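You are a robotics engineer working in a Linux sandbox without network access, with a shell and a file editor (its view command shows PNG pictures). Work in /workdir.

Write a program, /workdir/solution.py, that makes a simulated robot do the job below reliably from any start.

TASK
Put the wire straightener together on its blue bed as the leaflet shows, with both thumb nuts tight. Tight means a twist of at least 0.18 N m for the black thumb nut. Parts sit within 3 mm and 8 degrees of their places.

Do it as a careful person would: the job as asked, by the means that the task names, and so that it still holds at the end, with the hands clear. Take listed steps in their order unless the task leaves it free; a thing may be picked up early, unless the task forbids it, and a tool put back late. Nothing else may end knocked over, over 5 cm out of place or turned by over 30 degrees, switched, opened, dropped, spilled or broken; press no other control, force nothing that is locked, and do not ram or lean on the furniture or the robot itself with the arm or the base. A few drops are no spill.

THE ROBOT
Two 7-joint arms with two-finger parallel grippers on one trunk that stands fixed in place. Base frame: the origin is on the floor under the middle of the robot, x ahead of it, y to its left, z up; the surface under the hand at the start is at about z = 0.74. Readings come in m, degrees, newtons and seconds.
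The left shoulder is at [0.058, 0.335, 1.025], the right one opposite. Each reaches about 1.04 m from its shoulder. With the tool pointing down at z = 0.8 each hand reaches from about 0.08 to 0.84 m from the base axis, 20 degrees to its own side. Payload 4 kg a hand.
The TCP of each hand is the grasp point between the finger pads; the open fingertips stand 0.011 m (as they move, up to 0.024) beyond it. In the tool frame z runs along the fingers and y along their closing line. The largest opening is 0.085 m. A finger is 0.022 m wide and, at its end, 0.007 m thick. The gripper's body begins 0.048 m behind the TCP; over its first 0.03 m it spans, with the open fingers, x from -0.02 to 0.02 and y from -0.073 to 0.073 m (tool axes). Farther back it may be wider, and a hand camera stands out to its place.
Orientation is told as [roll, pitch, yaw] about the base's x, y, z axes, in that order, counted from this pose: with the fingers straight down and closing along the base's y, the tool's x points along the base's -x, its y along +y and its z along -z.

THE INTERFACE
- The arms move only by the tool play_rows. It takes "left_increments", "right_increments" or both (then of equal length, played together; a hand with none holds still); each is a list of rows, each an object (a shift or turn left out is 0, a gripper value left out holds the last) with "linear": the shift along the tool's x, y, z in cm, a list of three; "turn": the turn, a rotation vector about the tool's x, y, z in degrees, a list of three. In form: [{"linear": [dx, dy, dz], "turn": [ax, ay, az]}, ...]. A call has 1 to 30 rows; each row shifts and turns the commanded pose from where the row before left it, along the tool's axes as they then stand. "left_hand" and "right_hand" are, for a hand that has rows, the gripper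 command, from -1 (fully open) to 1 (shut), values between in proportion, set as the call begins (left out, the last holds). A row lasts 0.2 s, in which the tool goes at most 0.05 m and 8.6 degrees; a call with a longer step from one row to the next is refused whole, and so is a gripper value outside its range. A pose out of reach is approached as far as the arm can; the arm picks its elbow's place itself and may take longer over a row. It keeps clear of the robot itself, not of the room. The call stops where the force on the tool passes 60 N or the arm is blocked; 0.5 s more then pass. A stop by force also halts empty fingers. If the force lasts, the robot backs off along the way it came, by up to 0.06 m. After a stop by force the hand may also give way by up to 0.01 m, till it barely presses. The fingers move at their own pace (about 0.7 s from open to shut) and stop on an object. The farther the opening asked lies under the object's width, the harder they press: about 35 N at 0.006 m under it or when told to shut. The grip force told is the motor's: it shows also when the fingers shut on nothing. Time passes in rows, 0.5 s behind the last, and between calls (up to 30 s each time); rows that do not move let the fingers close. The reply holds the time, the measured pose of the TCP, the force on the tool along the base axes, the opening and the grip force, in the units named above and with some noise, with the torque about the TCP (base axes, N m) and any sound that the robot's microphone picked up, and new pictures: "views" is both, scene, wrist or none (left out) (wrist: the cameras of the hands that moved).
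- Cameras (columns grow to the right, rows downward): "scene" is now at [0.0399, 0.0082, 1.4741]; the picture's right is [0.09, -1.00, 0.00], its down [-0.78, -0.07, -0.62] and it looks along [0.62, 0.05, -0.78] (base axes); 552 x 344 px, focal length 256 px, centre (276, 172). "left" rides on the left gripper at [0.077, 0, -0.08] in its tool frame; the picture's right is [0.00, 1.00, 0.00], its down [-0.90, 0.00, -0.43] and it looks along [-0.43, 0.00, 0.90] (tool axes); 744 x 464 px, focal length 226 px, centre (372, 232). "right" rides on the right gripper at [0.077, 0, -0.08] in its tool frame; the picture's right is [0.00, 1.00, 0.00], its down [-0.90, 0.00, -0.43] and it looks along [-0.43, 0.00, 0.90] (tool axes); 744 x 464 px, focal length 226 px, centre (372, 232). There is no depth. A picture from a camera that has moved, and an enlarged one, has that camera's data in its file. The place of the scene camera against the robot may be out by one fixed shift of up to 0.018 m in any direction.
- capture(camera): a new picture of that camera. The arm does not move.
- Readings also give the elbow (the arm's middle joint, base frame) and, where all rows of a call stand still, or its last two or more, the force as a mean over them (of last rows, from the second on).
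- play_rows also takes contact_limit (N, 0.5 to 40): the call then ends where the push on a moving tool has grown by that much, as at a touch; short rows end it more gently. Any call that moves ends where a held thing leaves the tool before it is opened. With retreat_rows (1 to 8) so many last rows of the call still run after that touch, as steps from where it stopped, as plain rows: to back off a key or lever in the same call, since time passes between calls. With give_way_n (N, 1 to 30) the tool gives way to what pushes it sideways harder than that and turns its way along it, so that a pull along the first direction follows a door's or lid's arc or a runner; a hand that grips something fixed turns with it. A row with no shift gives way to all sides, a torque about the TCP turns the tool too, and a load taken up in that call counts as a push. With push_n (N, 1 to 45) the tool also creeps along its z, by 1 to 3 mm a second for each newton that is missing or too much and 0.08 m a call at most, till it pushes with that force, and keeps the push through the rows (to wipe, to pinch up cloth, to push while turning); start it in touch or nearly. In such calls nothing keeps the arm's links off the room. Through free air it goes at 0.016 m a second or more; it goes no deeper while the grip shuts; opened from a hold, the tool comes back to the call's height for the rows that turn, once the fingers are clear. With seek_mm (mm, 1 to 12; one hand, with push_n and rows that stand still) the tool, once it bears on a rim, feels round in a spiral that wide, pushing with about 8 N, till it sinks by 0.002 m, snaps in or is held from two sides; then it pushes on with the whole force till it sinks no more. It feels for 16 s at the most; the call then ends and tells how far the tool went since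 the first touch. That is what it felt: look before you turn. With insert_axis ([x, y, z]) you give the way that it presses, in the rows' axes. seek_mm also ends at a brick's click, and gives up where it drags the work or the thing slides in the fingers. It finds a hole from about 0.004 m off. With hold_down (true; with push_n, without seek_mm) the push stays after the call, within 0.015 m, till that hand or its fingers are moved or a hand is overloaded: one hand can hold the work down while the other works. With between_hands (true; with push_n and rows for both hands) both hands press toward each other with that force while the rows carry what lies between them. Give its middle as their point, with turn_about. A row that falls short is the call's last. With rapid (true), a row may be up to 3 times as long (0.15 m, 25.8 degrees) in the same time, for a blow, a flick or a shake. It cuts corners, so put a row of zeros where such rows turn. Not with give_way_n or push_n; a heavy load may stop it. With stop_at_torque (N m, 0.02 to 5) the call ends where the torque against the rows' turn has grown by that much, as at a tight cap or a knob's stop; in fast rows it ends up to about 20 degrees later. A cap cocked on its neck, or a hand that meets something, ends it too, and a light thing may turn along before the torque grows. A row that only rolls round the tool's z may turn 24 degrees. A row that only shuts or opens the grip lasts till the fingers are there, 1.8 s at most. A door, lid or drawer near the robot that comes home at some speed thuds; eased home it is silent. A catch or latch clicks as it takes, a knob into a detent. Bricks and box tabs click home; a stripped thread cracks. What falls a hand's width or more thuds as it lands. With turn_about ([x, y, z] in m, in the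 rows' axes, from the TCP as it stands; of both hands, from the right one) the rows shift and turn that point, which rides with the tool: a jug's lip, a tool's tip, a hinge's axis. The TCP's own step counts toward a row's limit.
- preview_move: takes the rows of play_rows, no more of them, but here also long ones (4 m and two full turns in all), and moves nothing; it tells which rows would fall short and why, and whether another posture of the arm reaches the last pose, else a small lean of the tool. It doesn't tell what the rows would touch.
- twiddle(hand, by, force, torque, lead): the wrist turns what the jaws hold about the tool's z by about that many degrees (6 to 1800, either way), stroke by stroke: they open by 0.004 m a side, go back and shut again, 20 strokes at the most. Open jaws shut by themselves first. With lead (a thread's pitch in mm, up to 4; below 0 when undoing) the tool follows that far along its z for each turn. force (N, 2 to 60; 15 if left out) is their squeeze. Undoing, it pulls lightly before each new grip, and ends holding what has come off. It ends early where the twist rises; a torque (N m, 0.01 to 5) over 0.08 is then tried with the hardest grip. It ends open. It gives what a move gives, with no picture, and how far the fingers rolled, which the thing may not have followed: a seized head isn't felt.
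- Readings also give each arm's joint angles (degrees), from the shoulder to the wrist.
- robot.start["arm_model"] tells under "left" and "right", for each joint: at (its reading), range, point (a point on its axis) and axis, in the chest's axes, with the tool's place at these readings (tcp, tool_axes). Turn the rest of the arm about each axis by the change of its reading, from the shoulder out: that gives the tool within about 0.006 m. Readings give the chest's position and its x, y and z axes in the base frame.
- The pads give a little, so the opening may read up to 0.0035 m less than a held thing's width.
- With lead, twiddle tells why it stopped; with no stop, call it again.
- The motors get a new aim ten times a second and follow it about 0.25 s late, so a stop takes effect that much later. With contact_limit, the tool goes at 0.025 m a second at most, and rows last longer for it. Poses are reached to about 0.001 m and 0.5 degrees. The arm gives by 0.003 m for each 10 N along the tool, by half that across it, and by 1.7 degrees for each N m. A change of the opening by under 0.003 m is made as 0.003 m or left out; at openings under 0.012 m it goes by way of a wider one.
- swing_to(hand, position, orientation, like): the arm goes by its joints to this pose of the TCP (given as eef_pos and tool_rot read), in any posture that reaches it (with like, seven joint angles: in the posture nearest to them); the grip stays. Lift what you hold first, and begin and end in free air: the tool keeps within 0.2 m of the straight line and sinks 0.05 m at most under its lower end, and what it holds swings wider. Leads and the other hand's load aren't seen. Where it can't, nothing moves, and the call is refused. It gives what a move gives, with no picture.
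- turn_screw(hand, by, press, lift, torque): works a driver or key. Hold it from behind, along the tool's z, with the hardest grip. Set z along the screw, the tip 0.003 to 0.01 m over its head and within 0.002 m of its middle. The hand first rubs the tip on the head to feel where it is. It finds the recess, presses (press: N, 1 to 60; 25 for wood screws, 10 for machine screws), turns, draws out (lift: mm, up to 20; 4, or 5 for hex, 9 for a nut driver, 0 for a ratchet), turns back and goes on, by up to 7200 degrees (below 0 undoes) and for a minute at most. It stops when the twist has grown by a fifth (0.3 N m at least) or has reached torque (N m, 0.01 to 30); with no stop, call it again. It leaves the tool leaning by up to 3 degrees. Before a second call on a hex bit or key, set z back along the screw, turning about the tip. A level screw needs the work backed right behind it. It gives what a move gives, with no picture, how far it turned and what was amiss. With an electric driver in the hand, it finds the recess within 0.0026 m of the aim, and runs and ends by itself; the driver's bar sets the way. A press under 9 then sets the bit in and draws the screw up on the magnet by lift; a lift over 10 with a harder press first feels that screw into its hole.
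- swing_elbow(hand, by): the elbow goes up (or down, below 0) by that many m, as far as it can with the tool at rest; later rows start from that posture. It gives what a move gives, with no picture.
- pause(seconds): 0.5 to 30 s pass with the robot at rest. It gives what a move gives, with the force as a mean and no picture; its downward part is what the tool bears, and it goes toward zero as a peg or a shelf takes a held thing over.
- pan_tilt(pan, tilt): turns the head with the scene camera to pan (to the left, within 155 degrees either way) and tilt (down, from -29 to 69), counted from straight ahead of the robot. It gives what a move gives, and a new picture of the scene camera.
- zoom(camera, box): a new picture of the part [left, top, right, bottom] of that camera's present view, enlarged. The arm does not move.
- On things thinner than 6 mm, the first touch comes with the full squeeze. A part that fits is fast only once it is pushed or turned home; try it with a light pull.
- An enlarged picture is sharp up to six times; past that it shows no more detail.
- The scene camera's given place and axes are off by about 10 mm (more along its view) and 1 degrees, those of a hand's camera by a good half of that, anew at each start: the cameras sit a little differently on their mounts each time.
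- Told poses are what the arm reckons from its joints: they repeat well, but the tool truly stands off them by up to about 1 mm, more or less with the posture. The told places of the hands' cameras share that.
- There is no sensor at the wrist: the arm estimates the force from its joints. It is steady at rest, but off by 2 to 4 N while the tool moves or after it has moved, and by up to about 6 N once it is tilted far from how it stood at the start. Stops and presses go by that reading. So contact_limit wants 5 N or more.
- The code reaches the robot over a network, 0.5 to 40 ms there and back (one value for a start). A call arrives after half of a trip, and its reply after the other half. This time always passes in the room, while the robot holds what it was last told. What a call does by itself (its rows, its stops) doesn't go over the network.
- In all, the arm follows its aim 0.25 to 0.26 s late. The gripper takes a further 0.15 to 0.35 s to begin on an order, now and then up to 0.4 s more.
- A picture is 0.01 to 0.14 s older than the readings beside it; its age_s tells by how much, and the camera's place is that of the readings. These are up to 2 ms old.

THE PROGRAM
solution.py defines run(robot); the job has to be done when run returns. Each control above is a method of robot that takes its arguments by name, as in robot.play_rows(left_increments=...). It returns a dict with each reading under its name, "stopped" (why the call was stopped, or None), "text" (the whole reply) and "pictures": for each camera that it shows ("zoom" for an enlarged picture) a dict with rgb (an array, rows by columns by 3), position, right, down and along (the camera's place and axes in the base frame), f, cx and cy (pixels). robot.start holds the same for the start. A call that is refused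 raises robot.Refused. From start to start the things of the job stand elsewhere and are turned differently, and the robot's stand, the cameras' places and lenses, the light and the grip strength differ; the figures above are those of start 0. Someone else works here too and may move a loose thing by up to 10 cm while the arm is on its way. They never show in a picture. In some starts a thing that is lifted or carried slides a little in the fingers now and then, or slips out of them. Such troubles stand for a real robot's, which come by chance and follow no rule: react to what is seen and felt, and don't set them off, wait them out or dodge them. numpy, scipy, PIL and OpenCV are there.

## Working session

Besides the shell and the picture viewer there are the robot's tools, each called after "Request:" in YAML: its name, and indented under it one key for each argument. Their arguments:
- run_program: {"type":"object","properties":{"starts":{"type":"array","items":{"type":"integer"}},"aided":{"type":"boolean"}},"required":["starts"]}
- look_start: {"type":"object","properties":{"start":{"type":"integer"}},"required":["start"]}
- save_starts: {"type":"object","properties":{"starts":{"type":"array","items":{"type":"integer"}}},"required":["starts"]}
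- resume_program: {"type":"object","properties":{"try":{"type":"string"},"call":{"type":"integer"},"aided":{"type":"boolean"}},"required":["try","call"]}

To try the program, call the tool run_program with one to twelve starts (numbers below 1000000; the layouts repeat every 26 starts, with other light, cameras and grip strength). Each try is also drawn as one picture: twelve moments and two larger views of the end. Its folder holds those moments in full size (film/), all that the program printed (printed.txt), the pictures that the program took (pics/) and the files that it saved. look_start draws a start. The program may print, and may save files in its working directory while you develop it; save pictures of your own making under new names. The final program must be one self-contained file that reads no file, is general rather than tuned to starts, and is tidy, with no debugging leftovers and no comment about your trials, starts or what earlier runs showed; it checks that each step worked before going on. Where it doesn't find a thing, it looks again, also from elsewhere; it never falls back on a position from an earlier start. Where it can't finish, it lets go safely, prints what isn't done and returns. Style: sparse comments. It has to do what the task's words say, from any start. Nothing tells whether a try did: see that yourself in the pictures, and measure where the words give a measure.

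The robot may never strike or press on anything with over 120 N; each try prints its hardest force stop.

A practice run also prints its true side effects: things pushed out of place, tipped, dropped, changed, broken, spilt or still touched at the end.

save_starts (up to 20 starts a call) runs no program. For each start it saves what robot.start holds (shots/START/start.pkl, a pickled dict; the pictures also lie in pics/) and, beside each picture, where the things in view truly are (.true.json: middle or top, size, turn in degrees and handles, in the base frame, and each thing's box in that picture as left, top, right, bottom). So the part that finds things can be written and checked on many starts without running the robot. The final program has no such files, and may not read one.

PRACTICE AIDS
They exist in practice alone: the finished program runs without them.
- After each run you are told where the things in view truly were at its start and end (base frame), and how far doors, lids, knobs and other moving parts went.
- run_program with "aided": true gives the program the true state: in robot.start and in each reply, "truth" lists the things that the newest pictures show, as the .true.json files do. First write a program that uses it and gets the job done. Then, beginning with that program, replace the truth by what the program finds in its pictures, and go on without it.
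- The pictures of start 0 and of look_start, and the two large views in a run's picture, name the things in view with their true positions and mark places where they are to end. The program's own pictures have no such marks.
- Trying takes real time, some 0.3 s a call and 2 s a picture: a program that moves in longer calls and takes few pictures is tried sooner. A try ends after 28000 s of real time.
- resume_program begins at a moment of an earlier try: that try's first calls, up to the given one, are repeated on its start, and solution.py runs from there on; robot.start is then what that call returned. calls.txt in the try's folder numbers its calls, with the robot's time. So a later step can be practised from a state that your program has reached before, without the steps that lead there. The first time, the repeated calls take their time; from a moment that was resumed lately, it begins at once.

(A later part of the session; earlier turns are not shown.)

```bash
cd /workdir; cat src/d_terrain.py src/e_arm.py; cat dev/t_drop.py
```

```text
# ---------------------------------------------------------------- terrain

MAP_CORNER, MAP_SIZE = np.array([0.0, -0.9]), np.array([1250, 1800])


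def cells(points):
    return np.clip((points[..., :2] - MAP_CORNER) / MM + 0.5, 0, MAP_SIZE - 1).astype(np.int32)


class Terrain:
    """How high everything stands, in cells of a millimetre."""

    def __init__(self, ground, things=()):
        layer = np.zeros_like(ground)
        pieces = [apply(thing.at, piece) for thing in things for piece in thing.shape.pieces]
        for corners in sorted(pieces, key=lambda c: c[:, 2].max()):
            cv2.fillConvexPoly(layer, cv2.convexHull(cells(corners)[:, ::-1].copy()), corners[:, 2].max())
        self.layers = {0: np.maximum(layer, ground)}

    def height(self, points, margin=0):
        if margin not in self.layers:
            self.layers[margin] = (cv2.dilate if margin > 0 else cv2.erode)(self.layers[0], disc(abs(margin)))
        index = cells(points)
        return self.layers[margin][index[..., 0], index[..., 1]]

    def sunk(self, poses, points, margin=0):
        """For each pose, how far the points that it carries lie under the terrain, widened by a margin (mm)."""
        depths = [np.zeros(0)]
        for first in range(0, len(poses), 100):
            some = poses[first:first + 100]
            world = points @ some[:, :3, :3].transpose(0, 2, 1) + some[:, None, :3, 3]
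            depths.append((self.height(world, margin) - world[..., 2]).max(1))
        return np.concatenate(depths)


def map_grid(level, step):
    x, y = np.meshgrid(*(MAP_CORNER[k] + np.arange(0, MAP_SIZE[k], step) * MM for k in (0, 1)), indexing="ij")
    return np.dstack([x, y, np.full_like(x, level)])


def depth_in(mask):
    return cv2.distanceTransform(mask.astype(np.uint8), cv2.DIST_L2, 5)


def cloth_in(tint, pixel):
    """The pixels of the green cloth, with its stripes and folds."""
    green = opened((tint[..., 1] > 0.17) & (tint[..., 0] < 0) & (tint[..., 2] < 0.35), MM / pixel)
    _, labels, stats, _ = cv2.connectedComponentsWithStats((~opened(~green, 14 * MM / pixel)).astype(np.uint8))
    large = (labels > 0) & (stats[:, cv2.CC_STAT_AREA] * (pixel / MM) ** 2 > 500)[labels]
    return filled(widened(large, 2.7 * MM / pixel))


def map_ground(shots, board):
    """The table's heights. Large patches that are neither wood nor cloth, such as the leaflet, rise as steep mounds."""
    table = board.hull[:, 2].min()
    grid = map_grid(table, 2)
    beside = (np.abs(apply(inv(board.at), grid)[..., :2]) - BOARD_SIZE[:2] * MM / 2).max(2)
    views, odd, pale = np.zeros((3, *beside.shape))
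    for shot in shots:
        uv = shot.project(grid).astype(np.float32)
        clear = ~widened(shot.silhouette([shot.gripper]), 8) & ~widened(shot.silhouette([board]), 1)
        seen = (cv2.remap(clear.astype(np.uint8), uv, None, cv2.INTER_NEAREST) > 0) & (beside < 0.3)
        tint = cv2.remap(shot.tint, uv, None, cv2.INTER_LINEAR)
        if (seen & (beside < 0.05)).sum() > 300:
            tint -= np.median(tint[seen & (beside < 0.05)], 0)
            weight = seen / ((grid - shot.eye) ** 2).sum(2) ** 2
            views += weight
            cloth = cloth_in(tint + (-0.14, 0.07, 0), 2 * MM) & (tint[..., 2] < -0.3)
            odd += weight * ~widened(cloth, 2) * (((tint[..., :2] / (0.13, 0.09)) ** 2).sum(2) > 1)
            pale += weight * ((tint[..., 0] < -0.13) & (tint[..., 2] > -0.3))
    patches = opened(filled(~opened(odd <= 0.5 * views, 1)), 9)
    heights = np.minimum(depth_in(patches) * 4 * MM, 0.05)
    card = np.zeros(beside.shape, np.uint8)
    _, labels = cv2.connectedComponents(opened(patches, 20).astype(np.uint8))
    for label in range(1, labels.max() + 1):
        if (pale > 0.5 * views)[labels == label].mean() > 0.3:
            cv2.fillConvexPoly(card, cv2.convexHull(cv2.findNonZero((labels == label).astype(np.uint8))), 1)
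    heights = np.maximum(heights, np.minimum(depth_in(card) * 5 * MM, 0.3))
    return cv2.resize(heights, tuple(MAP_SIZE[::-1])) + np.float32(table)


# ---------------------------------------------------------------- arms

DOWN = np.diag([-1.0, 1.0, -1.0])
UPPER_ARM, FOREARM, HAND = 0.4208, 0.3143, 0.3094
FULL_OPENING = 85.2


def aimed(direction, spin):
    """The tool's axes when it points in a direction, spun about the vertical before it leans."""
    return align(-EZ, direction) @ rot(EZ * spin) @ DOWN


def spin_of(tool):
    flat = align(-EZ, tool[:3, 2]).T @ tool[:3, :3] @ DOWN
    return np.arctan2(flat[1, 0], flat[0, 0])


def glide(start, goal, step, laps=0):
    """Poses, one for each row, from start to goal; laps adds whole turns to the spin."""
    spin = wrap(spin_of(goal) - spin_of(start)) + 2 * np.pi * laps
    lean = rotvec(align(start[:3, 2], goal[:3, 2]))
    way = goal[:3, 3] - start[:3, 3]
    count = int(max(np.linalg.norm(way) / step, (abs(spin) + 1.1 * np.linalg.norm(lean)) / (8.2 * DEG))) + 1
    return [pose(start[:3, 3] + t * way, aimed(rot(lean * t) @ start[:3, 2], spin_of(start) + t * spin))
            for t in np.arange(1, count + 1) / count]


@functools.cache
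def attitudes():
    """A spread of tool poses that point more or less down."""
    directions = [-EZ] + [rot(EZ * heading * DEG) @ rot(EY * lean * DEG) @ -EZ
                          for lean in (12, 24, 36) for heading in range(0, 360, 30)]
    return np.array([pose(rotation=aimed(d, spin * DEG)) for d in directions for spin in range(0, 360, 20)])


def as_rows(start, poses):
    steps = [inv(a) @ b for a, b in zip([start] + poses, poses)]
    return [{"linear": (s[:3, 3] * 100).tolist(), "turn": (rotvec(s) / DEG).tolist()} for s in steps]


class Arm:
    def __init__(self, robot, name, readings):
        self.robot, self.name, self.readings = robot, name, readings
        self.side = 1 if name == "left" else -1
        model, picture = robot.start["arm_model"][name], robot.start["pictures"][name]
        self.shoulder = np.array(readings["chest position"]) + np.r_[model["point"][0][:2], model["point"][1][2]]
        tool_axes, points, axes = (np.array(model[k]) for k in ("tool_axes", "point", "axis"))
        self.roll_sense = np.sign(axes[6] @ tool_axes[2])
        hinge = tool_axes @ np.cross(points[5] - points[3], tool_axes[2])
        self.roll_zero = model["at"][6] * DEG + self.roll_sense * np.arctan2(hinge[1], hinge[0])
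        self.mount, self.bracket = np.eye(4), np.eye(4)
        self.bracket = inv(self.tool) @ Shot(picture, self).told
        self.native = picture["f"], np.array([picture["cx"], picture["cy"]]), np.array(picture["rgb"].shape[1::-1])
        self.aim = self.tool  # the commanded pose, from which rows count
        self.tried = []  # the poses at which the present step has been tried
        self.home, self.usual_swivel = self.read("joint angles"), (self.swivel + 20 * DEG) / 2

    def read(self, what):
        return self.readings[f"{self.name}_{what}"]

    @property
    def tool(self):
        return pose(self.read("eef_pos"), Rotation.from_euler("xyz", self.read("tool_rot"), True).as_matrix() @ DOWN)

    @property
    def opening(self):
        return self.read("gripper_width") / MM

    @property
    def roll(self):
        return self.read("joint angles")[6] * DEG

    @property
    def swivel(self):
        """How far the elbow is swung outward from its highest place."""
        line = unit(apply(self.tool, -HAND * EZ) - self.shoulder)
        out, elbow = unit(np.cross(EZ, line)), self.read("elbow") - self.shoulder
        return np.arctan2(self.side * elbow @ out, elbow @ np.cross(line, out))

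    @property
    def tangled(self):
        """Whether the elbow has strayed, the shoulder or wrist has flipped, or a link is wound near its limit."""
        joints = np.array(self.read("joint angles"))
        flipped, wound = joints[1] < -25 or joints[5] < 0, np.abs(joints[:5:2]).max() > 125
        return abs(self.swivel - self.usual_swivel) > 50 * DEG or flipped or wound

    @property
    def camera(self):
        """The camera's pose in the tool frame."""
        return self.bracket @ self.mount

    def posture(self, tools):
        """For tool poses: the reach to spare, the bend of the wrist, the last joint's angle and the forearm's twist."""
        z = tools[:, :3, 2]
        span = tools[:, :3, 3] - HAND * z - self.shoulder
        length, line = np.linalg.norm(span, axis=1, keepdims=True), unit(span)
        out = unit(np.cross(EZ, line))
        bulge = np.cos(self.usual_swivel) * np.cross(line, out) + np.sin(self.usual_swivel) * self.side * out
        along = (length ** 2 + UPPER_ARM ** 2 - FOREARM ** 2) / (2 * length)
        elbow = along * line + np.sqrt(np.maximum(UPPER_ARM ** 2 - along ** 2, 0)) * bulge
        forearm = unit(span - elbow)
        hinge = np.einsum("nij,ni->nj", tools[:, :3, :3], np.cross(forearm, z))
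        roll = wrap(self.roll_zero - self.roll_sense * np.arctan2(hinge[:, 1], hinge[:, 0]))
        twist = angle(np.cross(bulge, line), np.cross(forearm, z))
        return UPPER_ARM + FOREARM - length[:, 0], angle(forearm, z), roll, twist

    def strain(self, tools):
        """A cost for each tool pose that grows toward the arm's limits and is infinite past them."""
        spare, bend, roll, twist = self.posture(tools)
        cost = (np.maximum(0.035 - spare, 0) / 0.02) ** 2 + (np.maximum(np.abs(roll) / DEG - 115, 0) / 30) ** 2
        cost += (np.maximum(35 - bend / DEG, 0) / 15) ** 2 + (np.maximum(bend / DEG - 95, 0) / 12) ** 2
        across = -self.side * (tools[:, 1, 3] - HAND * tools[:, 1, 2])
        cost += (np.maximum(across - 0.1, 0) / 0.1) ** 2 + (np.maximum(twist / DEG - 80, 0) / 20) ** 2
        beyond = (spare < 0.006) | (spare > 0.36) | (bend > 112 * DEG) | (np.abs(roll) > 152 * DEG) | (across > 0.25)
        return np.where(beyond, np.inf, cost)

    def wariness(self, tools):
        """A cost for tool poses like those that have been tried before, so that a failure isn't repeated."""
        alike = 0
        for old in self.tried:
            apart = np.linalg.norm((tools - old)[:, :3, 3], axis=1)
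            alike += np.exp(-(turn_between(tools, old) / (25 * DEG)) ** 2 - (apart / 0.05) ** 2)
        return alike ** 2

    def is_at(self, goal, tolerance=2 * MM):
        return np.linalg.norm((self.tool - goal)[:3, 3]) < tolerance and turn_between(self.tool, goal) < 10 * tolerance

    def call(self, control, **arguments):
        reply = getattr(self.robot, control)(**arguments)
        self.readings.update(reply)
        if reply["stopped"] or control != "play_rows" or "push_n" in arguments:
            self.aim = self.tool
        return reply

    def play(self, rows, **options):
        return self.call("play_rows", **{f"{self.name}_increments": rows}, **options)["stopped"]

    def follow(self, poses, **options):
        """Plays the poses as rows; tells whether the tool got to the last."""
        for first in range(0, len(poses), 30):
            some = poses[first:first + 30]
            if self.play(as_rows(self.aim, some), **options) or not self.is_at(some[-1]) and self.play([{}] * 3):
                return False
            if not self.is_at(some[-1]):
                self.aim = some[-1] if "contact_limit" in options else self.tool
                return False
            self.aim = nudged(some[-1], twist_between(some[-1], self.tool) / 4)
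        return True

    def move(self, goal, step=0.02, **options):
        return self.follow(glide(self.aim, goal, step), **options)

    def ease_up(self, height):
        """Raises the hand unless what it holds is caught; tells whether it came up."""
        return self.move(shifted(self.aim, height * EZ), 0.005, contact_limit=15)

    def route(self, goal, terrain, load=None):
        """Poses that take the hand, and the points of its load, to the goal just clear of the terrain."""
        def widest_roll(poses):
            roll = np.unwrap(self.posture(np.array(poses))[2])
            return np.abs(roll - roll[0] + self.roll).max()

        start, step = self.aim, 0.04 if load is None else 0.02
        poses = np.array(min(([start] + glide(start, goal, step, laps) for laps in (-1, 0, 1)), key=widest_roll))
        points = np.vstack(gripper_skin(round(self.opening)) + (() if load is None else (load,)))
        for _ in range(3):
            short = np.maximum(0.012 - self.posture(poses)[0], 0)[:, None]
            poses[:, :3, 3] -= 1.1 * short * unit((poses[:, :3, 3] - self.shoulder) * (1, 1, 0))
            lowest = poses[:, 2, 3] + terrain.sunk(poses, points, 12) + (0.015 if load is None else 0.006)
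            lowest = np.max([np.pad(lowest, 1, "edge")[k:k + len(poses)] for k in range(3)], 0)
            apart = np.abs(np.subtract.outer(*[np.arange(len(poses))] * 2))
            poses[:, 2, 3] = np.maximum(poses[:, 2, 3], (lowest - 0.5 * step * apart).max(1))
        poses = [start, *poses, goal]
        return [p for a, b in zip(poses, poses[1:]) if np.abs(a - b).max() > 1e-6 for p in glide(a, b, 1.15 * step)]

    def vantage(self, target, distance, terrain, wish):
        """The best tool pose from which the camera sees the target, with its cost; wish rates poses and sight lines."""
        tools = attitudes().copy()
        rays = tools[:, :3, :3] @ self.camera[:3, :3] @ unit(np.array([0, -0.1, 1]))
        tools[:, :3, 3] = target - distance * rays - tools[:, :3, :3] @ self.camera[:3, 3]
        line = target - rays[:, None] * np.linspace(0.012, distance, 60)[:, None]
        cost = self.strain(tools) + self.wariness(tools) + wish(tools, rays) + 0.3 * turn_between(tools, self.tool)
        cost += 3 * (terrain.height(line, 3) > line[..., 2]).any(1)
        cost[terrain.sunk(tools, np.vstack(gripper_skin(round(self.opening)))[::3], 12) > -0.025] = np.inf
        return cost.min(), tools[cost.argmin()]

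    def grip(self, opening):
        self.play([{}], **{f"{self.name}_hand": float(np.clip(1 - 2 * opening / FULL_OPENING, -1, 1))})

    def holds(self, width):
        return max(width - 3.8, 3) < self.opening < width + 3

    def twiddle(self, by, **options):
        """Turns what lies between the fingers; tells whether it came to resist with the torque asked for."""
        reply = self.call("twiddle", hand=self.name, by=by, **options)
        log("  twiddle", by, options, reply["stopped"], reply["fingers rolled"], reply["strokes"], reply.get("heard"), reply["time"])
        return "twist" in (reply["stopped"] or "")

    def snap(self, points=None):
        """A picture of the hand's camera, enlarged to show the points."""
        if points is None:
            reply = self.robot.capture(camera=self.name)
        else:
            f, principal, size = self.native
            q = apply(inv(self.tool @ self.camera), points)
            uv = np.clip(q[:, :2] / np.maximum(q[:, 2:], 0.01) * f + principal, 0, size)
            half = size / 2 * np.clip(((uv.max(0) - uv.min(0)) / size).max(), 1 / 6, 1)
            middle = np.clip((uv.max(0) + uv.min(0)) / 2, half, size - half)
            reply = self.robot.zoom(camera=self.name, box=[int(round(v)) for v in (*(middle - half), *(middle + half))])
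        self.readings.update(reply)
        return Shot(reply["pictures"][self.name if points is None else "zoom"], self)


import pickle
SEED, DROPS = @SEED@, @DROPS@
def pack(shot):
    return dict(rgb=shot.rgb, told=shot.told, f=shot.f, principal=shot.principal, hand=shot.arm.name, opening=shot.opening_then,
                mount=shot.arm.mount, bracket=shot.arm.bracket, truth=shot.truth)
_snap = Arm.snap
def snap2(self, points=None):
    shot = _snap(self, points)
    self.readings["snaps"] = self.readings.get("snaps", 0) + 1
    if self.readings["snaps"] == @LIMIT@:
        raise Trouble("too many pictures")
    shot.truth, shot.opening_then = self.readings.get("truth"), self.opening
    return shot
Arm.snap = snap2
def thing_data(t):
    return (t.kind, t.at, t.tumbled, t.certainty)


_measure = Load.measure
def measure2(self, shot, others):
    JOB.dump("hand", shots=[pack(shot)], held=self.held, width=self.width, thing=thing_data(self.thing))
    return _measure(self, shot, others)
Load.measure = measure2


class Dropper(Job):
    def survey(self):
        super().survey()
        np.savez_compressed("ground.npz", ground=self.ground, datums=[self.datums[a] for a in self.arms], mounts=[a.mount for a in self.arms])
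    count = 0
    def state(self):
        return dict(bed=self.bed.at, board=self.board.at, loose=[thing_data(t) for t in self.loose], supports=[thing_data(t) for t in self.supports], seats=[(STEPS.index(s), thing_data(t)) for s, t in self.seats.items()])
    def dump(self, tag, **data):
        self.count += 1
        pickle.dump(dict(self.state(), **data), open(f"d{self.count:03d}_{tag}.pk", "wb"))
        log("  dump", self.count, tag)
    def recognise(self, shots, spot, kinds, tumbled=False):
        out = super().recognise(shots, spot, kinds, tumbled)
        if len(shots) == 1:
            self.dump("scan", shots=[pack(s) for s in shots], spot=spot, kinds=kinds)
        if tumbled:
            self.dump("study", shots=[pack(s) for s in shots], spot=spot, kinds=kinds)
        return out
    def refit(self, thing, shot):
        self.dump("refit", shots=[pack(shot)], thing=self.loose.index(thing))
        return super().refit(thing, shot)
    def spots(self, shot):
        out = super().spots(shot)
        if not hasattr(shot, "dumped"):
            shot.dumped = True
            self.dump("spots", shots=[pack(shot)], found=out)
        return out
    def jostle(self, thing):
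        self.dump("jostle", thing=self.loose.index(thing), readings={k: v for k, v in self.arms[0].readings.items() if k != "pictures"})
        return super().jostle(thing)
    def insert(self, step, move):
        index = STEPS.index(step)
        if index in DROPS and index not in self.dropped:
            self.dropped.add(index)
            load, arm, rng = self.load, self.load.arm, self.rng
            points = apply(load.held, np.vstack([load.thing.shape.hull, load.thing.shape.points]))
            hover = load.tool_for(shifted(move.at, EZ * (step.entry + 5) * MM))
            mode = rng.choice(["hover", "route", "anywhere"], p=(0.25, 0.45, 0.3))
            if mode == "hover":
                hover = shifted(hover, np.r_[rng.normal(0, 1.5, 2), 0] * MM)
            elif mode == "anywhere":
                hover = shifted(hover, np.r_[(apply(self.bed.at, rng.uniform(-1, 1, 3) * (0.055, 0.11, 0)) - move.at[:3, 3])[:2], 0.02])
            for other in self.arms:
                if other is not arm:
                    self.park(other)
            self.parked.discard(arm)
            poses = arm.route(hover, self.skyline(), points)
            over = [k for k, p in enumerate(poses) if self.over_bed((p @ load.held)[:3, 3], 0.012)] or [len(poses) - 1]
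            k = rng.choice(over) if mode == "route" else len(poses) - 1
            if arm.follow(poses[:k + 1]) and load.present:
                log("  FAKE DROP", mode, (inv(self.bed.at) @ arm.tool @ load.held)[:3, 3] / MM)
                arm.grip(load.width + 6)
                arm.grip(0)
                if load.present:
                    log("  still held")
                if not load.present and mode != "hover" and k < len(poses) - 1:
                    return self.lose()
        return super().insert(step, move)
    def tighten(self, step):
        self.tight.add(step) if DROPS else super().tighten(step)


def run(robot):
    global JOB
    JOB = job = Dropper(robot)
    job.dropped, job.rng = set(), np.random.default_rng([SEED, int(1e4 * robot.start["left_eef_pos"][0])])
    try:
        job.assemble()
    except Trouble as trouble:
        print("Stopped:", trouble)
    job.withdraw()
    log("END", job.arms[0].readings["time"], job.arms[0].readings["snaps"], "pending", len(job.pending(STEPS)), "rss", __import__("resource").getrusage(0).ru_maxrss // 1024, "cpu", __import__("time").process_time())
```

```bash
cd /workdir; cat src/f_find.py
```

```text
# ---------------------------------------------------------------- finding the parts

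TABLE = 0.74
TALLEST_PART = 0.03
WITHIN_REACH = (0.46, 0)
COUNTS = {"block": 2, "bar": 1, "spacer": 3, "roller": 5, "guide": 2, "plate": 1, "nut": 2}
HUES = {"block": "grey", "bar": "red", "spacer": "brass", "roller": "grey", "guide": "grey", "plate": "yellow",
        "nut": "grey", "pins": "grey", "support": "brass"}
# The directions that can point up when a part lies flat.
UPS = {"block": (EZ, EX, -EX, EY, -EY), "bar": (EZ, EX, EY), "guide": (EZ, -EZ, EX, EY), "plate": (EZ,),
       "spacer": (EZ, EX), "roller": (EZ, EX), "nut": (EZ, -EZ, EX)}
FINE = (2.5, 1.5, 1, 0.7, 0.4)
TWINS = {"block": (EZ, 5), "guide": (EY, 15), "nut": (EY, 9.8)}


@functools.lru_cache(6)
def colours(shot, board, bed):
    """The pixels that differ from the table, board or bed behind them, their tints against the board's, the cloth."""
    free, on_board, on_top, on_bed = (shot.silhouette([thing]) > 0
                                      for thing in (shot.gripper, board, Thing("top", board.at), bed))
    free, pixel, tint = ~free, shot.ground_pixel(board.at[2, 3]), shot.tint
    foreign, wood = free & ~(widened(on_bed, 2) & widened(~on_bed, 2)), np.array([0.45, 0, 4.7])
    warm, dull = tint[..., 0], free & (tint[..., 1] < 0.28)
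    table = warm[dull & ~on_board]
    coldest_table = np.percentile(table, 85) - 0.15 if table.size else 0
    for region, bare, tolerance, usual in (
            (on_bed, warm < 0, (0.33, 0.12), (-0.85, 0, 0)),
            (on_board & ~on_top, dull, (0.16, 0.09), None),
            (~on_board, warm > coldest_table, (0.09, 0.06), (-0.14, 0.05, 0.42)),
            (on_top & ~on_bed, dull, (0.13, 0.07), (0, 0, 0))):
        bare = bare & dull & region
        if bare.sum() < 50:
            continue
        middle = np.median(tint[bare][::5], 0)
        if usual and bare.mean() > 0.15 or region is on_bed:
            wood = middle - usual
        small = cv2.resize((tint - middle) * bare[..., None], tuple(shot.size // 6), interpolation=cv2.INTER_AREA)
        drift = cv2.medianBlur(np.clip(small * 100 + 128, 0, 255).astype(np.uint8), min(int(0.01 / pixel), 60) * 2 + 1)
        off = tint - middle - (cv2.resize(drift, tuple(shot.size)) - np.float32(128)) / 100
        odd = ((off[..., :2] / tolerance) ** 2).sum(2) + (off[..., 2] / np.where(off[..., 2] > 0, 0.45, 0.9)) ** 2 > 1
        foreign &= odd | ~widened(region, 2 * MM / pixel)
    tint -= np.float32(wood)
    cloth = cloth_in(tint, pixel) & ~on_board
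    return foreign & ~cloth, tint, cloth


def hues(tint):
    warm, green, _ = np.moveaxis(tint, -1, 0)
    return {"red": green < -0.2, "grey": (warm < -0.08) & (np.abs(green) < 0.2),
            "brass": (warm > 0.15) & (green > 0.08) & (green <= 0.32), "yellow": (warm > 0.15) & (green > 0.32)}


def looks_like(kind, tint):
    hue, bright = hues(tint), tint[..., 2]
    golden = hue["brass"] | hue["yellow"] | (tint[..., 1] > 0.15) & (bright > 0.4)
    return {"bar": hue["red"], "spacer": golden, "plate": golden, "guide": hue["grey"] & (bright > 0.1),
            "nut": hue["grey"] & (bright < 0.25) | golden}.get(kind, hue["grey"])


@functools.cache
def orientations(kind, tumbled):
    """Distinct rotations of a part: flat on any of its faces, or else at any slant."""
    gap = 3 * MM / SHAPES[kind].radius
    if tumbled:
        pool, gap = Rotation.random(9000, random_state=1).as_matrix(), max(1.3 * gap, 14 * DEG)
    else:
        pool = np.array([rot(EZ * yaw * DEG) @ align(up, EZ) for up in UPS[kind] for yaw in range(360)])
    return distinct(kind, pool, gap)


def distinct(kind, pool, gap):
    kept = []
    while len(pool):
        kept.append(pool[0])
        same = (pool[0] @ symmetries(kind)[:, :3, :3]).reshape(-1, 9)
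        pool = pool[(pool.reshape(-1, 9) @ same.T).max(1) < 1 + 2 * np.cos(gap)]
    return kept


def placings(shots, kind, spot, tumbled):
    """A part in each of its rotations, at the place near a spot where it fits the pictures best, with how well."""
    grain, span = (2.2 if kind == "plate" else 0.9) * MM, 19 if len(shots) > 1 else 13
    steps = np.arange(-span, span + 1) * grain
    places = spot + np.stack(np.meshgrid(steps, steps, steps if len(shots) > 1 else 0), -1).reshape(-1, 3)
    maps = [EdgeMap(shot, spot, grain, 1.3 * span * grain) for shot in shots]
    indices = [edges.index(spot, places) for edges in maps]
    for rotation in orientations(kind, tumbled):
        thing = Thing(kind, pose(spot - rotation @ SHAPES[kind].middle, rotation), tumbled=tumbled)
        votes = sum(edges.votes(thing).take(index) for edges, index in zip(maps, indices))
        thing.at = shifted(thing.at, places[votes.argmax()] - spot)
        yield votes.max(), thing


def twin(thing):
    """The part the other way round, where little but its pin, hole or boss tells the two apart."""
    axis, pivot = TWINS[thing.kind]
    other = copy.copy(thing)
    other.at = thing.at @ about(pose(), EZ * pivot * MM, rot(axis * np.pi))
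    return other


def telling_score(thing, rival, shots, others):
    """How well the pictures show those edges of a thing that its rival lacks."""
    scores = [np.zeros(0)]
    for shot in shots:
        local, score = edge_scores(thing, shot, others)
        apart = shot.project(apply(thing.at, local))[:, None] - shot.outline(rival, others)[1]
        scores.append(score[np.linalg.norm(apart, axis=2).min(1, initial=1e3) * shot.pixel_size(thing.centre) > MM])
    scores = np.concatenate(scores)
    return scores.sum() / (len(scores) + 4)


def evidence(thing, shots, others):
    """How much the pictures speak for a part being this way round (-1 to 1)."""
    if thing.kind not in TWINS:
        return 1.0
    return telling_score(thing, twin(thing), shots, others) - telling_score(twin(thing), thing, shots, others)


def weigh_twin(thing, shots, others):
    """Adds to the evidence for which way round a part is, and turns it round if that says so."""
    thing.certainty += evidence(thing, shots, others)
    if thing.kind in TWINS and thing.certainty + 0.025 * (thing.at[2, 2] - twin(thing).at[2, 2]) < 0:
        thing.at, thing.certainty = twin(thing).at, -thing.certainty


def levelled(thing):
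    """Spins a round part's frame so that its y axis is level."""
    if thing.kind in ROUND and abs(thing.at[2, 2]) < 0.999:
        thing.at = thing.at @ pose(rotation=rot(EZ * np.arctan2(thing.at[2, 1], thing.at[2, 0])))
    return thing


def rests_along(thing, shot, footing):
    """The places on the line of sight where a thing would rest on something."""
    shifts = np.arange(-30, 30, 0.25) * MM
    poses = np.array([shifted(thing.at, shift * unit(thing.centre - shot.eye)) for shift in shifts])
    depths = footing.sunk(poses, thing.shape.points, -2)
    level = np.flatnonzero((depths[:-1] <= 0) & (depths[1:] > 0) & (np.diff(depths) < MM))
    return poses[level if len(level) else [np.abs(depths).argmin()]]


class Bench:
    """All that is known of the table and the things on it."""

    def __init__(self):
        self.ground = np.full(MAP_SIZE, TABLE + 0.09, np.float32)
        self.cloth = np.zeros(MAP_SIZE, np.float32)  # how far each cell lies within the cloth's outline (mm)
        self.bed = self.board = None
        self.loose, self.supports, self.seats = [], [], {}

    @property
    def fitted(self):
        return list(self.seats.values())

    @property
    def things(self):
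        return [thing for thing in (self.board, self.bed, *self.supports, *self.loose, *self.fitted) if thing]

    def missing(self, kind):
        return COUNTS[kind] - sum(thing.kind == kind for thing in self.things)

    def lacking(self):
        return [kind for kind in COUNTS if self.missing(kind) > 0]

    def suspects(self):
        """The missing kinds of part, and those that could be mistaken for them."""
        return [kind for kind in COUNTS if any(HUES[kind] == HUES[other] for other in self.lacking())]

    def admit(self, thing):
        self.loose.append(thing)
        if thing.kind == "plate" and not self.supports:
            self.supports = [Thing("support", thing.at @ pose((0, y, 0))) for y in (-0.055, 0.055)]
            self.loose = [part for part in self.loose if not any(part.pierces(other) for other in self.supports)]

    def terrain(self, without=None, brush=0):
        """brush is how far the fingers may reach into the cloth's edge (mm)."""
        folds = self.ground.min() + (self.cloth > brush) * np.minimum(15 + self.cloth, 40) * np.float32(MM)
        return Terrain(np.maximum(self.ground, folds), [thing for thing in self.things if thing is not without])

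    def skyline(self):
        """The terrain to travel over, which allows for a part standing anywhere and for a missing one on the bed."""
        floor = self.board.at[2, 3] + TALLEST_PART if self.board else 0
        heap = [Thing("heap", shifted(self.bed.at, 0.055 * EZ))] if self.bed and self.lacking() else []
        return Terrain(np.maximum(self.ground, np.float32(floor)), self.things + heap)

    def footing(self):
        """What a loose part can lie on."""
        plates = [thing for thing in self.loose if thing.kind == "plate"]
        table = np.full_like(self.ground, self.board.hull[:, 2].min())
        return Terrain(table, [self.board, self.bed, *self.supports, *self.fitted, *plates])

    def map_cloth(self, shot):
        """Takes the cloth's outline from a picture that shows it from above."""
        grid = map_grid(self.ground.min() + 0.015, 2)
        cloth = cv2.remap(np.uint8(self.colours(shot)[2]), np.float32(shot.project(grid)), None, cv2.INTER_NEAREST)
        below = np.uint8(widened(cloth, 1) & (angle(grid - shot.eye, -EZ) < 25 * DEG))
        self.cloth = depth_in(cv2.resize(below, tuple(MAP_SIZE[::-1])))

    def covered(self, thing):
        return self.cloth[tuple(cells(thing.hull).T)].max() > 7

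    def over_bed(self, point, margin=0.005):
        return (np.abs(apply(inv(self.bed.at), point)[:2]) < BED_SIZE[:2] * MM / 2 + margin).all()

    def astray(self, spot):
        return self.board.shape.distance(apply(inv(self.board.at), [spot]))[0]

    def colours(self, shot):
        return colours(shot, self.board, self.bed)

    def unexplained(self, shot):
        """The pixels that no known thing accounts for. On a known thing, those in the hue of a missing part."""
        left, tint, _ = self.colours(shot)
        hue, known = hues(tint), [Thing("pins", self.bed.at), *self.supports, *self.loose, *self.fitted]
        wanted = {HUES[kind] for kind in self.lacking()}
        for own in hue:
            covered = shot.silhouette(thing for thing in known if HUES[thing.kind] == own)
            covered = widened(covered, 2.5 * MM / shot.ground_pixel(self.board.at[2, 3]))
            left = left & (~covered | np.any([hue[other] for other in wanted - {own}], 0))
        return left

    def promising(self, shot):
        """The unexplained pixels that have the colour of a missing part."""
        return self.unexplained(shot) & np.any([looks_like(kind, self.colours(shot)[1]) for kind in self.lacking()], 0)

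    def spots(self, shot):
        """The middles and radii of the patches that nothing accounts for, the likeliest parts first."""
        level, table = self.board.at[2, 3], self.ground.min()
        pixel, footing = shot.ground_pixel(level), self.footing()
        behind = shot.on_level(np.dstack(np.indices(shot.size[::-1])[::-1]), table)
        mound = (Terrain(self.ground).height(behind) > table + MM) & (shot.silhouette([self.board]) == 0)
        mask = opened(self.unexplained(shot) & ~mound, 2.5 * MM / pixel)
        _, labels, stats, middles = cv2.connectedComponentsWithStats(mask.astype(np.uint8))
        fitting, found = np.bincount(labels[self.promising(shot)], minlength=len(stats)), []
        for (_, _, width, height, area), middle, count in zip(stats[1:], middles[1:], fitting[1:]):
            if count < 0.25 * area:
                continue
            line = np.linspace(shot.on_level(middle, level + 0.07), shot.on_level(middle, table), 60)
            spot = line[np.argmax(line[:, 2] < footing.height(line, -7) + 8 * MM)]
            astray = self.astray(spot)
            area, radius = area * (pixel / MM) ** 2, max(width, height) * pixel / 2
            if area > 50 and radius < 0.13 and astray < 0.25:
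                found.append((min(area / 250, 1) - max(astray, 0.03) / 0.1, spot, radius))
        return [entry[1:] for entry in leading(found, 20)]

    def clashes(self, thing):
        """Whether a pose would put a part inside something else."""
        return any(thing.pierces(other) for other in self.things)

    def merit(self, thing, shots):
        """How well a pose explains the pictures: edges in place, the right colour within, and none of it around."""
        shares, scores = [], []
        for shot in shots:
            pixel, (foreign, tint, cloth) = shot.pixel_size(thing.centre), self.colours(shot)
            right, novel = looks_like(thing.kind, tint) & foreign, self.unexplained(shot)
            body, shown = shot.silhouette([thing]) > 0, (shot.silhouette([shot.gripper]) == 0) & ~cloth
            rim = widened(body, 5 * MM / pixel) & ~widened(body, 1.5 * MM / pixel)
            inside, fresh, outside, bare = (mask[area].sum() / (area.sum() + 1) for mask, area in (
                (right, body & shown), (right & novel, body & shown), (right & novel, rim & shown), (~cloth, body)))
            framed = shot.frames(apply(thing.at, thing.shape.points)).mean()
            in_view = np.clip(2 * framed - 0.5, 0, 1) * min(2 * bare, 1)
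            shares.append(in_view * np.sqrt(inside) * min(0.6 + 2 * fresh, 1) * (1 - outside))
            local, score = edge_scores(thing, shot, self.things)
            columns, rows = shot.project(apply(thing.at, local)).astype(int).T
            scores.extend(score[~cloth[rows, columns]])
        pinless = thing.kind == "block" and thing.certainty < 0.2
        return sum(scores) / (len(scores) + 3) * np.mean(shares) * (0.6 if pinless else 1)

    def ranged(self, spot, shots):
        """Moves a spot along the first picture's line of sight to where the others show it too."""
        shifts = np.arange(-40, 41, 2) * MM
        line, hits = spot + np.outer(shifts, unit(spot - shots[0].eye)), -2 * np.abs(shifts)
        for shot in shots[1:]:
            side = int(0.025 / shot.pixel_size(spot)) | 1
            dense = cv2.blur(cv2.blur(np.float32(self.promising(shot)), (side, side)), (side, side))
            hits += cv2.remap(dense, np.float32([shot.project(line)]), None, cv2.INTER_LINEAR)[0]
        return line[hits.argmax()]

    def fits(self, kind, shots, spot, tumbled):
        """The best poses of a kind of small part near a spot."""
        footing, others, tilt = self.footing(), self.things, 12 if tumbled else 0.1
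        for _, rough in leading(placings(shots, kind, spot, tumbled), 24 if tumbled else 6):
            refine(rough, shots, (8, 8, 8, tilt, tilt, 12), others, (2, 1.5, 1))
            for at in [rough.at] if tumbled else rests_along(rough, shots[0], footing):
                thing = Thing(kind, at, tumbled=tumbled)
                yield refine(thing, shots, (4, 4, 4 if tumbled else 0.1, tilt, tilt, 8), others, FINE), thing

    def plate_fits(self, kind, shots, spot, tumbled):
        """The best poses of the plate, which is first drawn to the outline of its colour."""
        stencils, tilt = [copy.copy(shot) for shot in shots], 12 if tumbled else 0.1
        for stencil, shot in zip(stencils, shots):
            yellow = np.float32(looks_like(kind, self.colours(shot)[1]))
            stencil.tone = cv2.GaussianBlur(np.dstack([yellow] * 3), (0, 0), 1)
        for _, thing in leading(placings(stencils[:1], kind, spot, False), 6):
            refine(thing, stencils, (30, 30, 30, tilt, tilt, 12), (), (25, 18, 12, 8, 5, 3, 2))
            thing.tumbled = tumbled
            yield refine(thing, shots, (4, 4, 4, tilt, tilt, 8), self.things, FINE), thing

    def recognise(self, shots, spot, kinds, tumbled=False):
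        """The part that best explains a spot in the pictures, with its merit."""
        first, rated = shots[0], []
        close = first.silhouette([Thing("roller", pose(spot - SHAPES["roller"].middle))]) > 0
        tints = self.colours(first)[1][close & self.unexplained(first)]
        for kind in kinds:
            if looks_like(kind, tints).sum() > 0.25 * len(tints) + 20:
                found = (self.plate_fits if kind == "plate" else self.fits)(kind, shots, spot, tumbled)
                for thing in [thing for _, thing in leading(found, 30) if not self.clashes(thing)][:6]:
                    weigh_twin(thing, shots, self.things)
                    rated.append((self.merit(thing, shots) - 0.1 * (self.missing(kind) <= 0), levelled(thing)))
        return best_of(rated)

    def refit(self, thing, shot):
        """Corrects a loose part's pose from a close picture; tells whether the part is there."""
        self.loose.remove(thing)
        EdgeMap(shot, thing.centre, 0.7 * MM, 6 * MM).slide(thing, self.things)
        slack = (2, 2, 1.5, 4, 4, 4) if thing.tumbled else (3, 3, 2 if thing.kind == "plate" else 0.1, 0.1, 0.1, 6)
        refine(thing, [shot], slack, self.things)
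        weigh_twin(thing, [shot], self.things)
        log("refit", thing.kind, round(self.merit(thing, [shot]), 2), round(thing.certainty, 2), round(agreement(thing, [shot], self.things), 2))
        if self.merit(thing, [shot]) > 0.28 or agreement(thing, [shot], self.things) > 0.65:
            self.loose.append(levelled(thing))
        return thing in self.loose

    def forget_absent(self, shot):
        foreign, hidden = self.colours(shot)[0], widened(shot.silhouette([shot.gripper]), 5)
        for thing in list(self.loose):
            body = shot.silhouette([thing]) > 0
            in_view = shot.frames(thing.hull).all() and angle(thing.centre - shot.eye, -EZ) < 45 * DEG
            if in_view and not hidden[body].any() and foreign[body].mean() < 0.2:
                self.loose.remove(thing)

    def accounts_for(self, spot):
        return any(thing.shape.distance(apply(inv(thing.at), [spot]))[0] < 5 * MM for thing in self.loose + self.fitted)

    def free_spots(self, kind):
        """Level places with room round them, in front of the bed where both hands reach."""
        heights, spots = self.terrain().layers[0][::4, ::4], []
        step = cv2.morphologyEx(heights, cv2.MORPH_GRADIENT, disc(1)) > MM
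        space = depth_in(~step) * 4 * MM - SHAPES[kind].radius
        grid = map_grid(0, 4) + heights[..., None] * EZ
        remote = (np.linalg.norm(grid[..., :2] - WITHIN_REACH, axis=2) / 0.12) ** 2
        remote[(space < 0.015) | (heights > self.board.at[2, 3] + MM) | (grid[..., 0] < 0.34)] = np.inf
        for ample in (0.05, 0.14):
            score = np.minimum(space, ample) / 0.02 - remote
            for _ in range(3):
                spots.append(grid.reshape(-1, 3)[score.argmax()])
                score[np.linalg.norm(grid - spots[-1], axis=2) < 0.12] = -np.inf
        return spots
```

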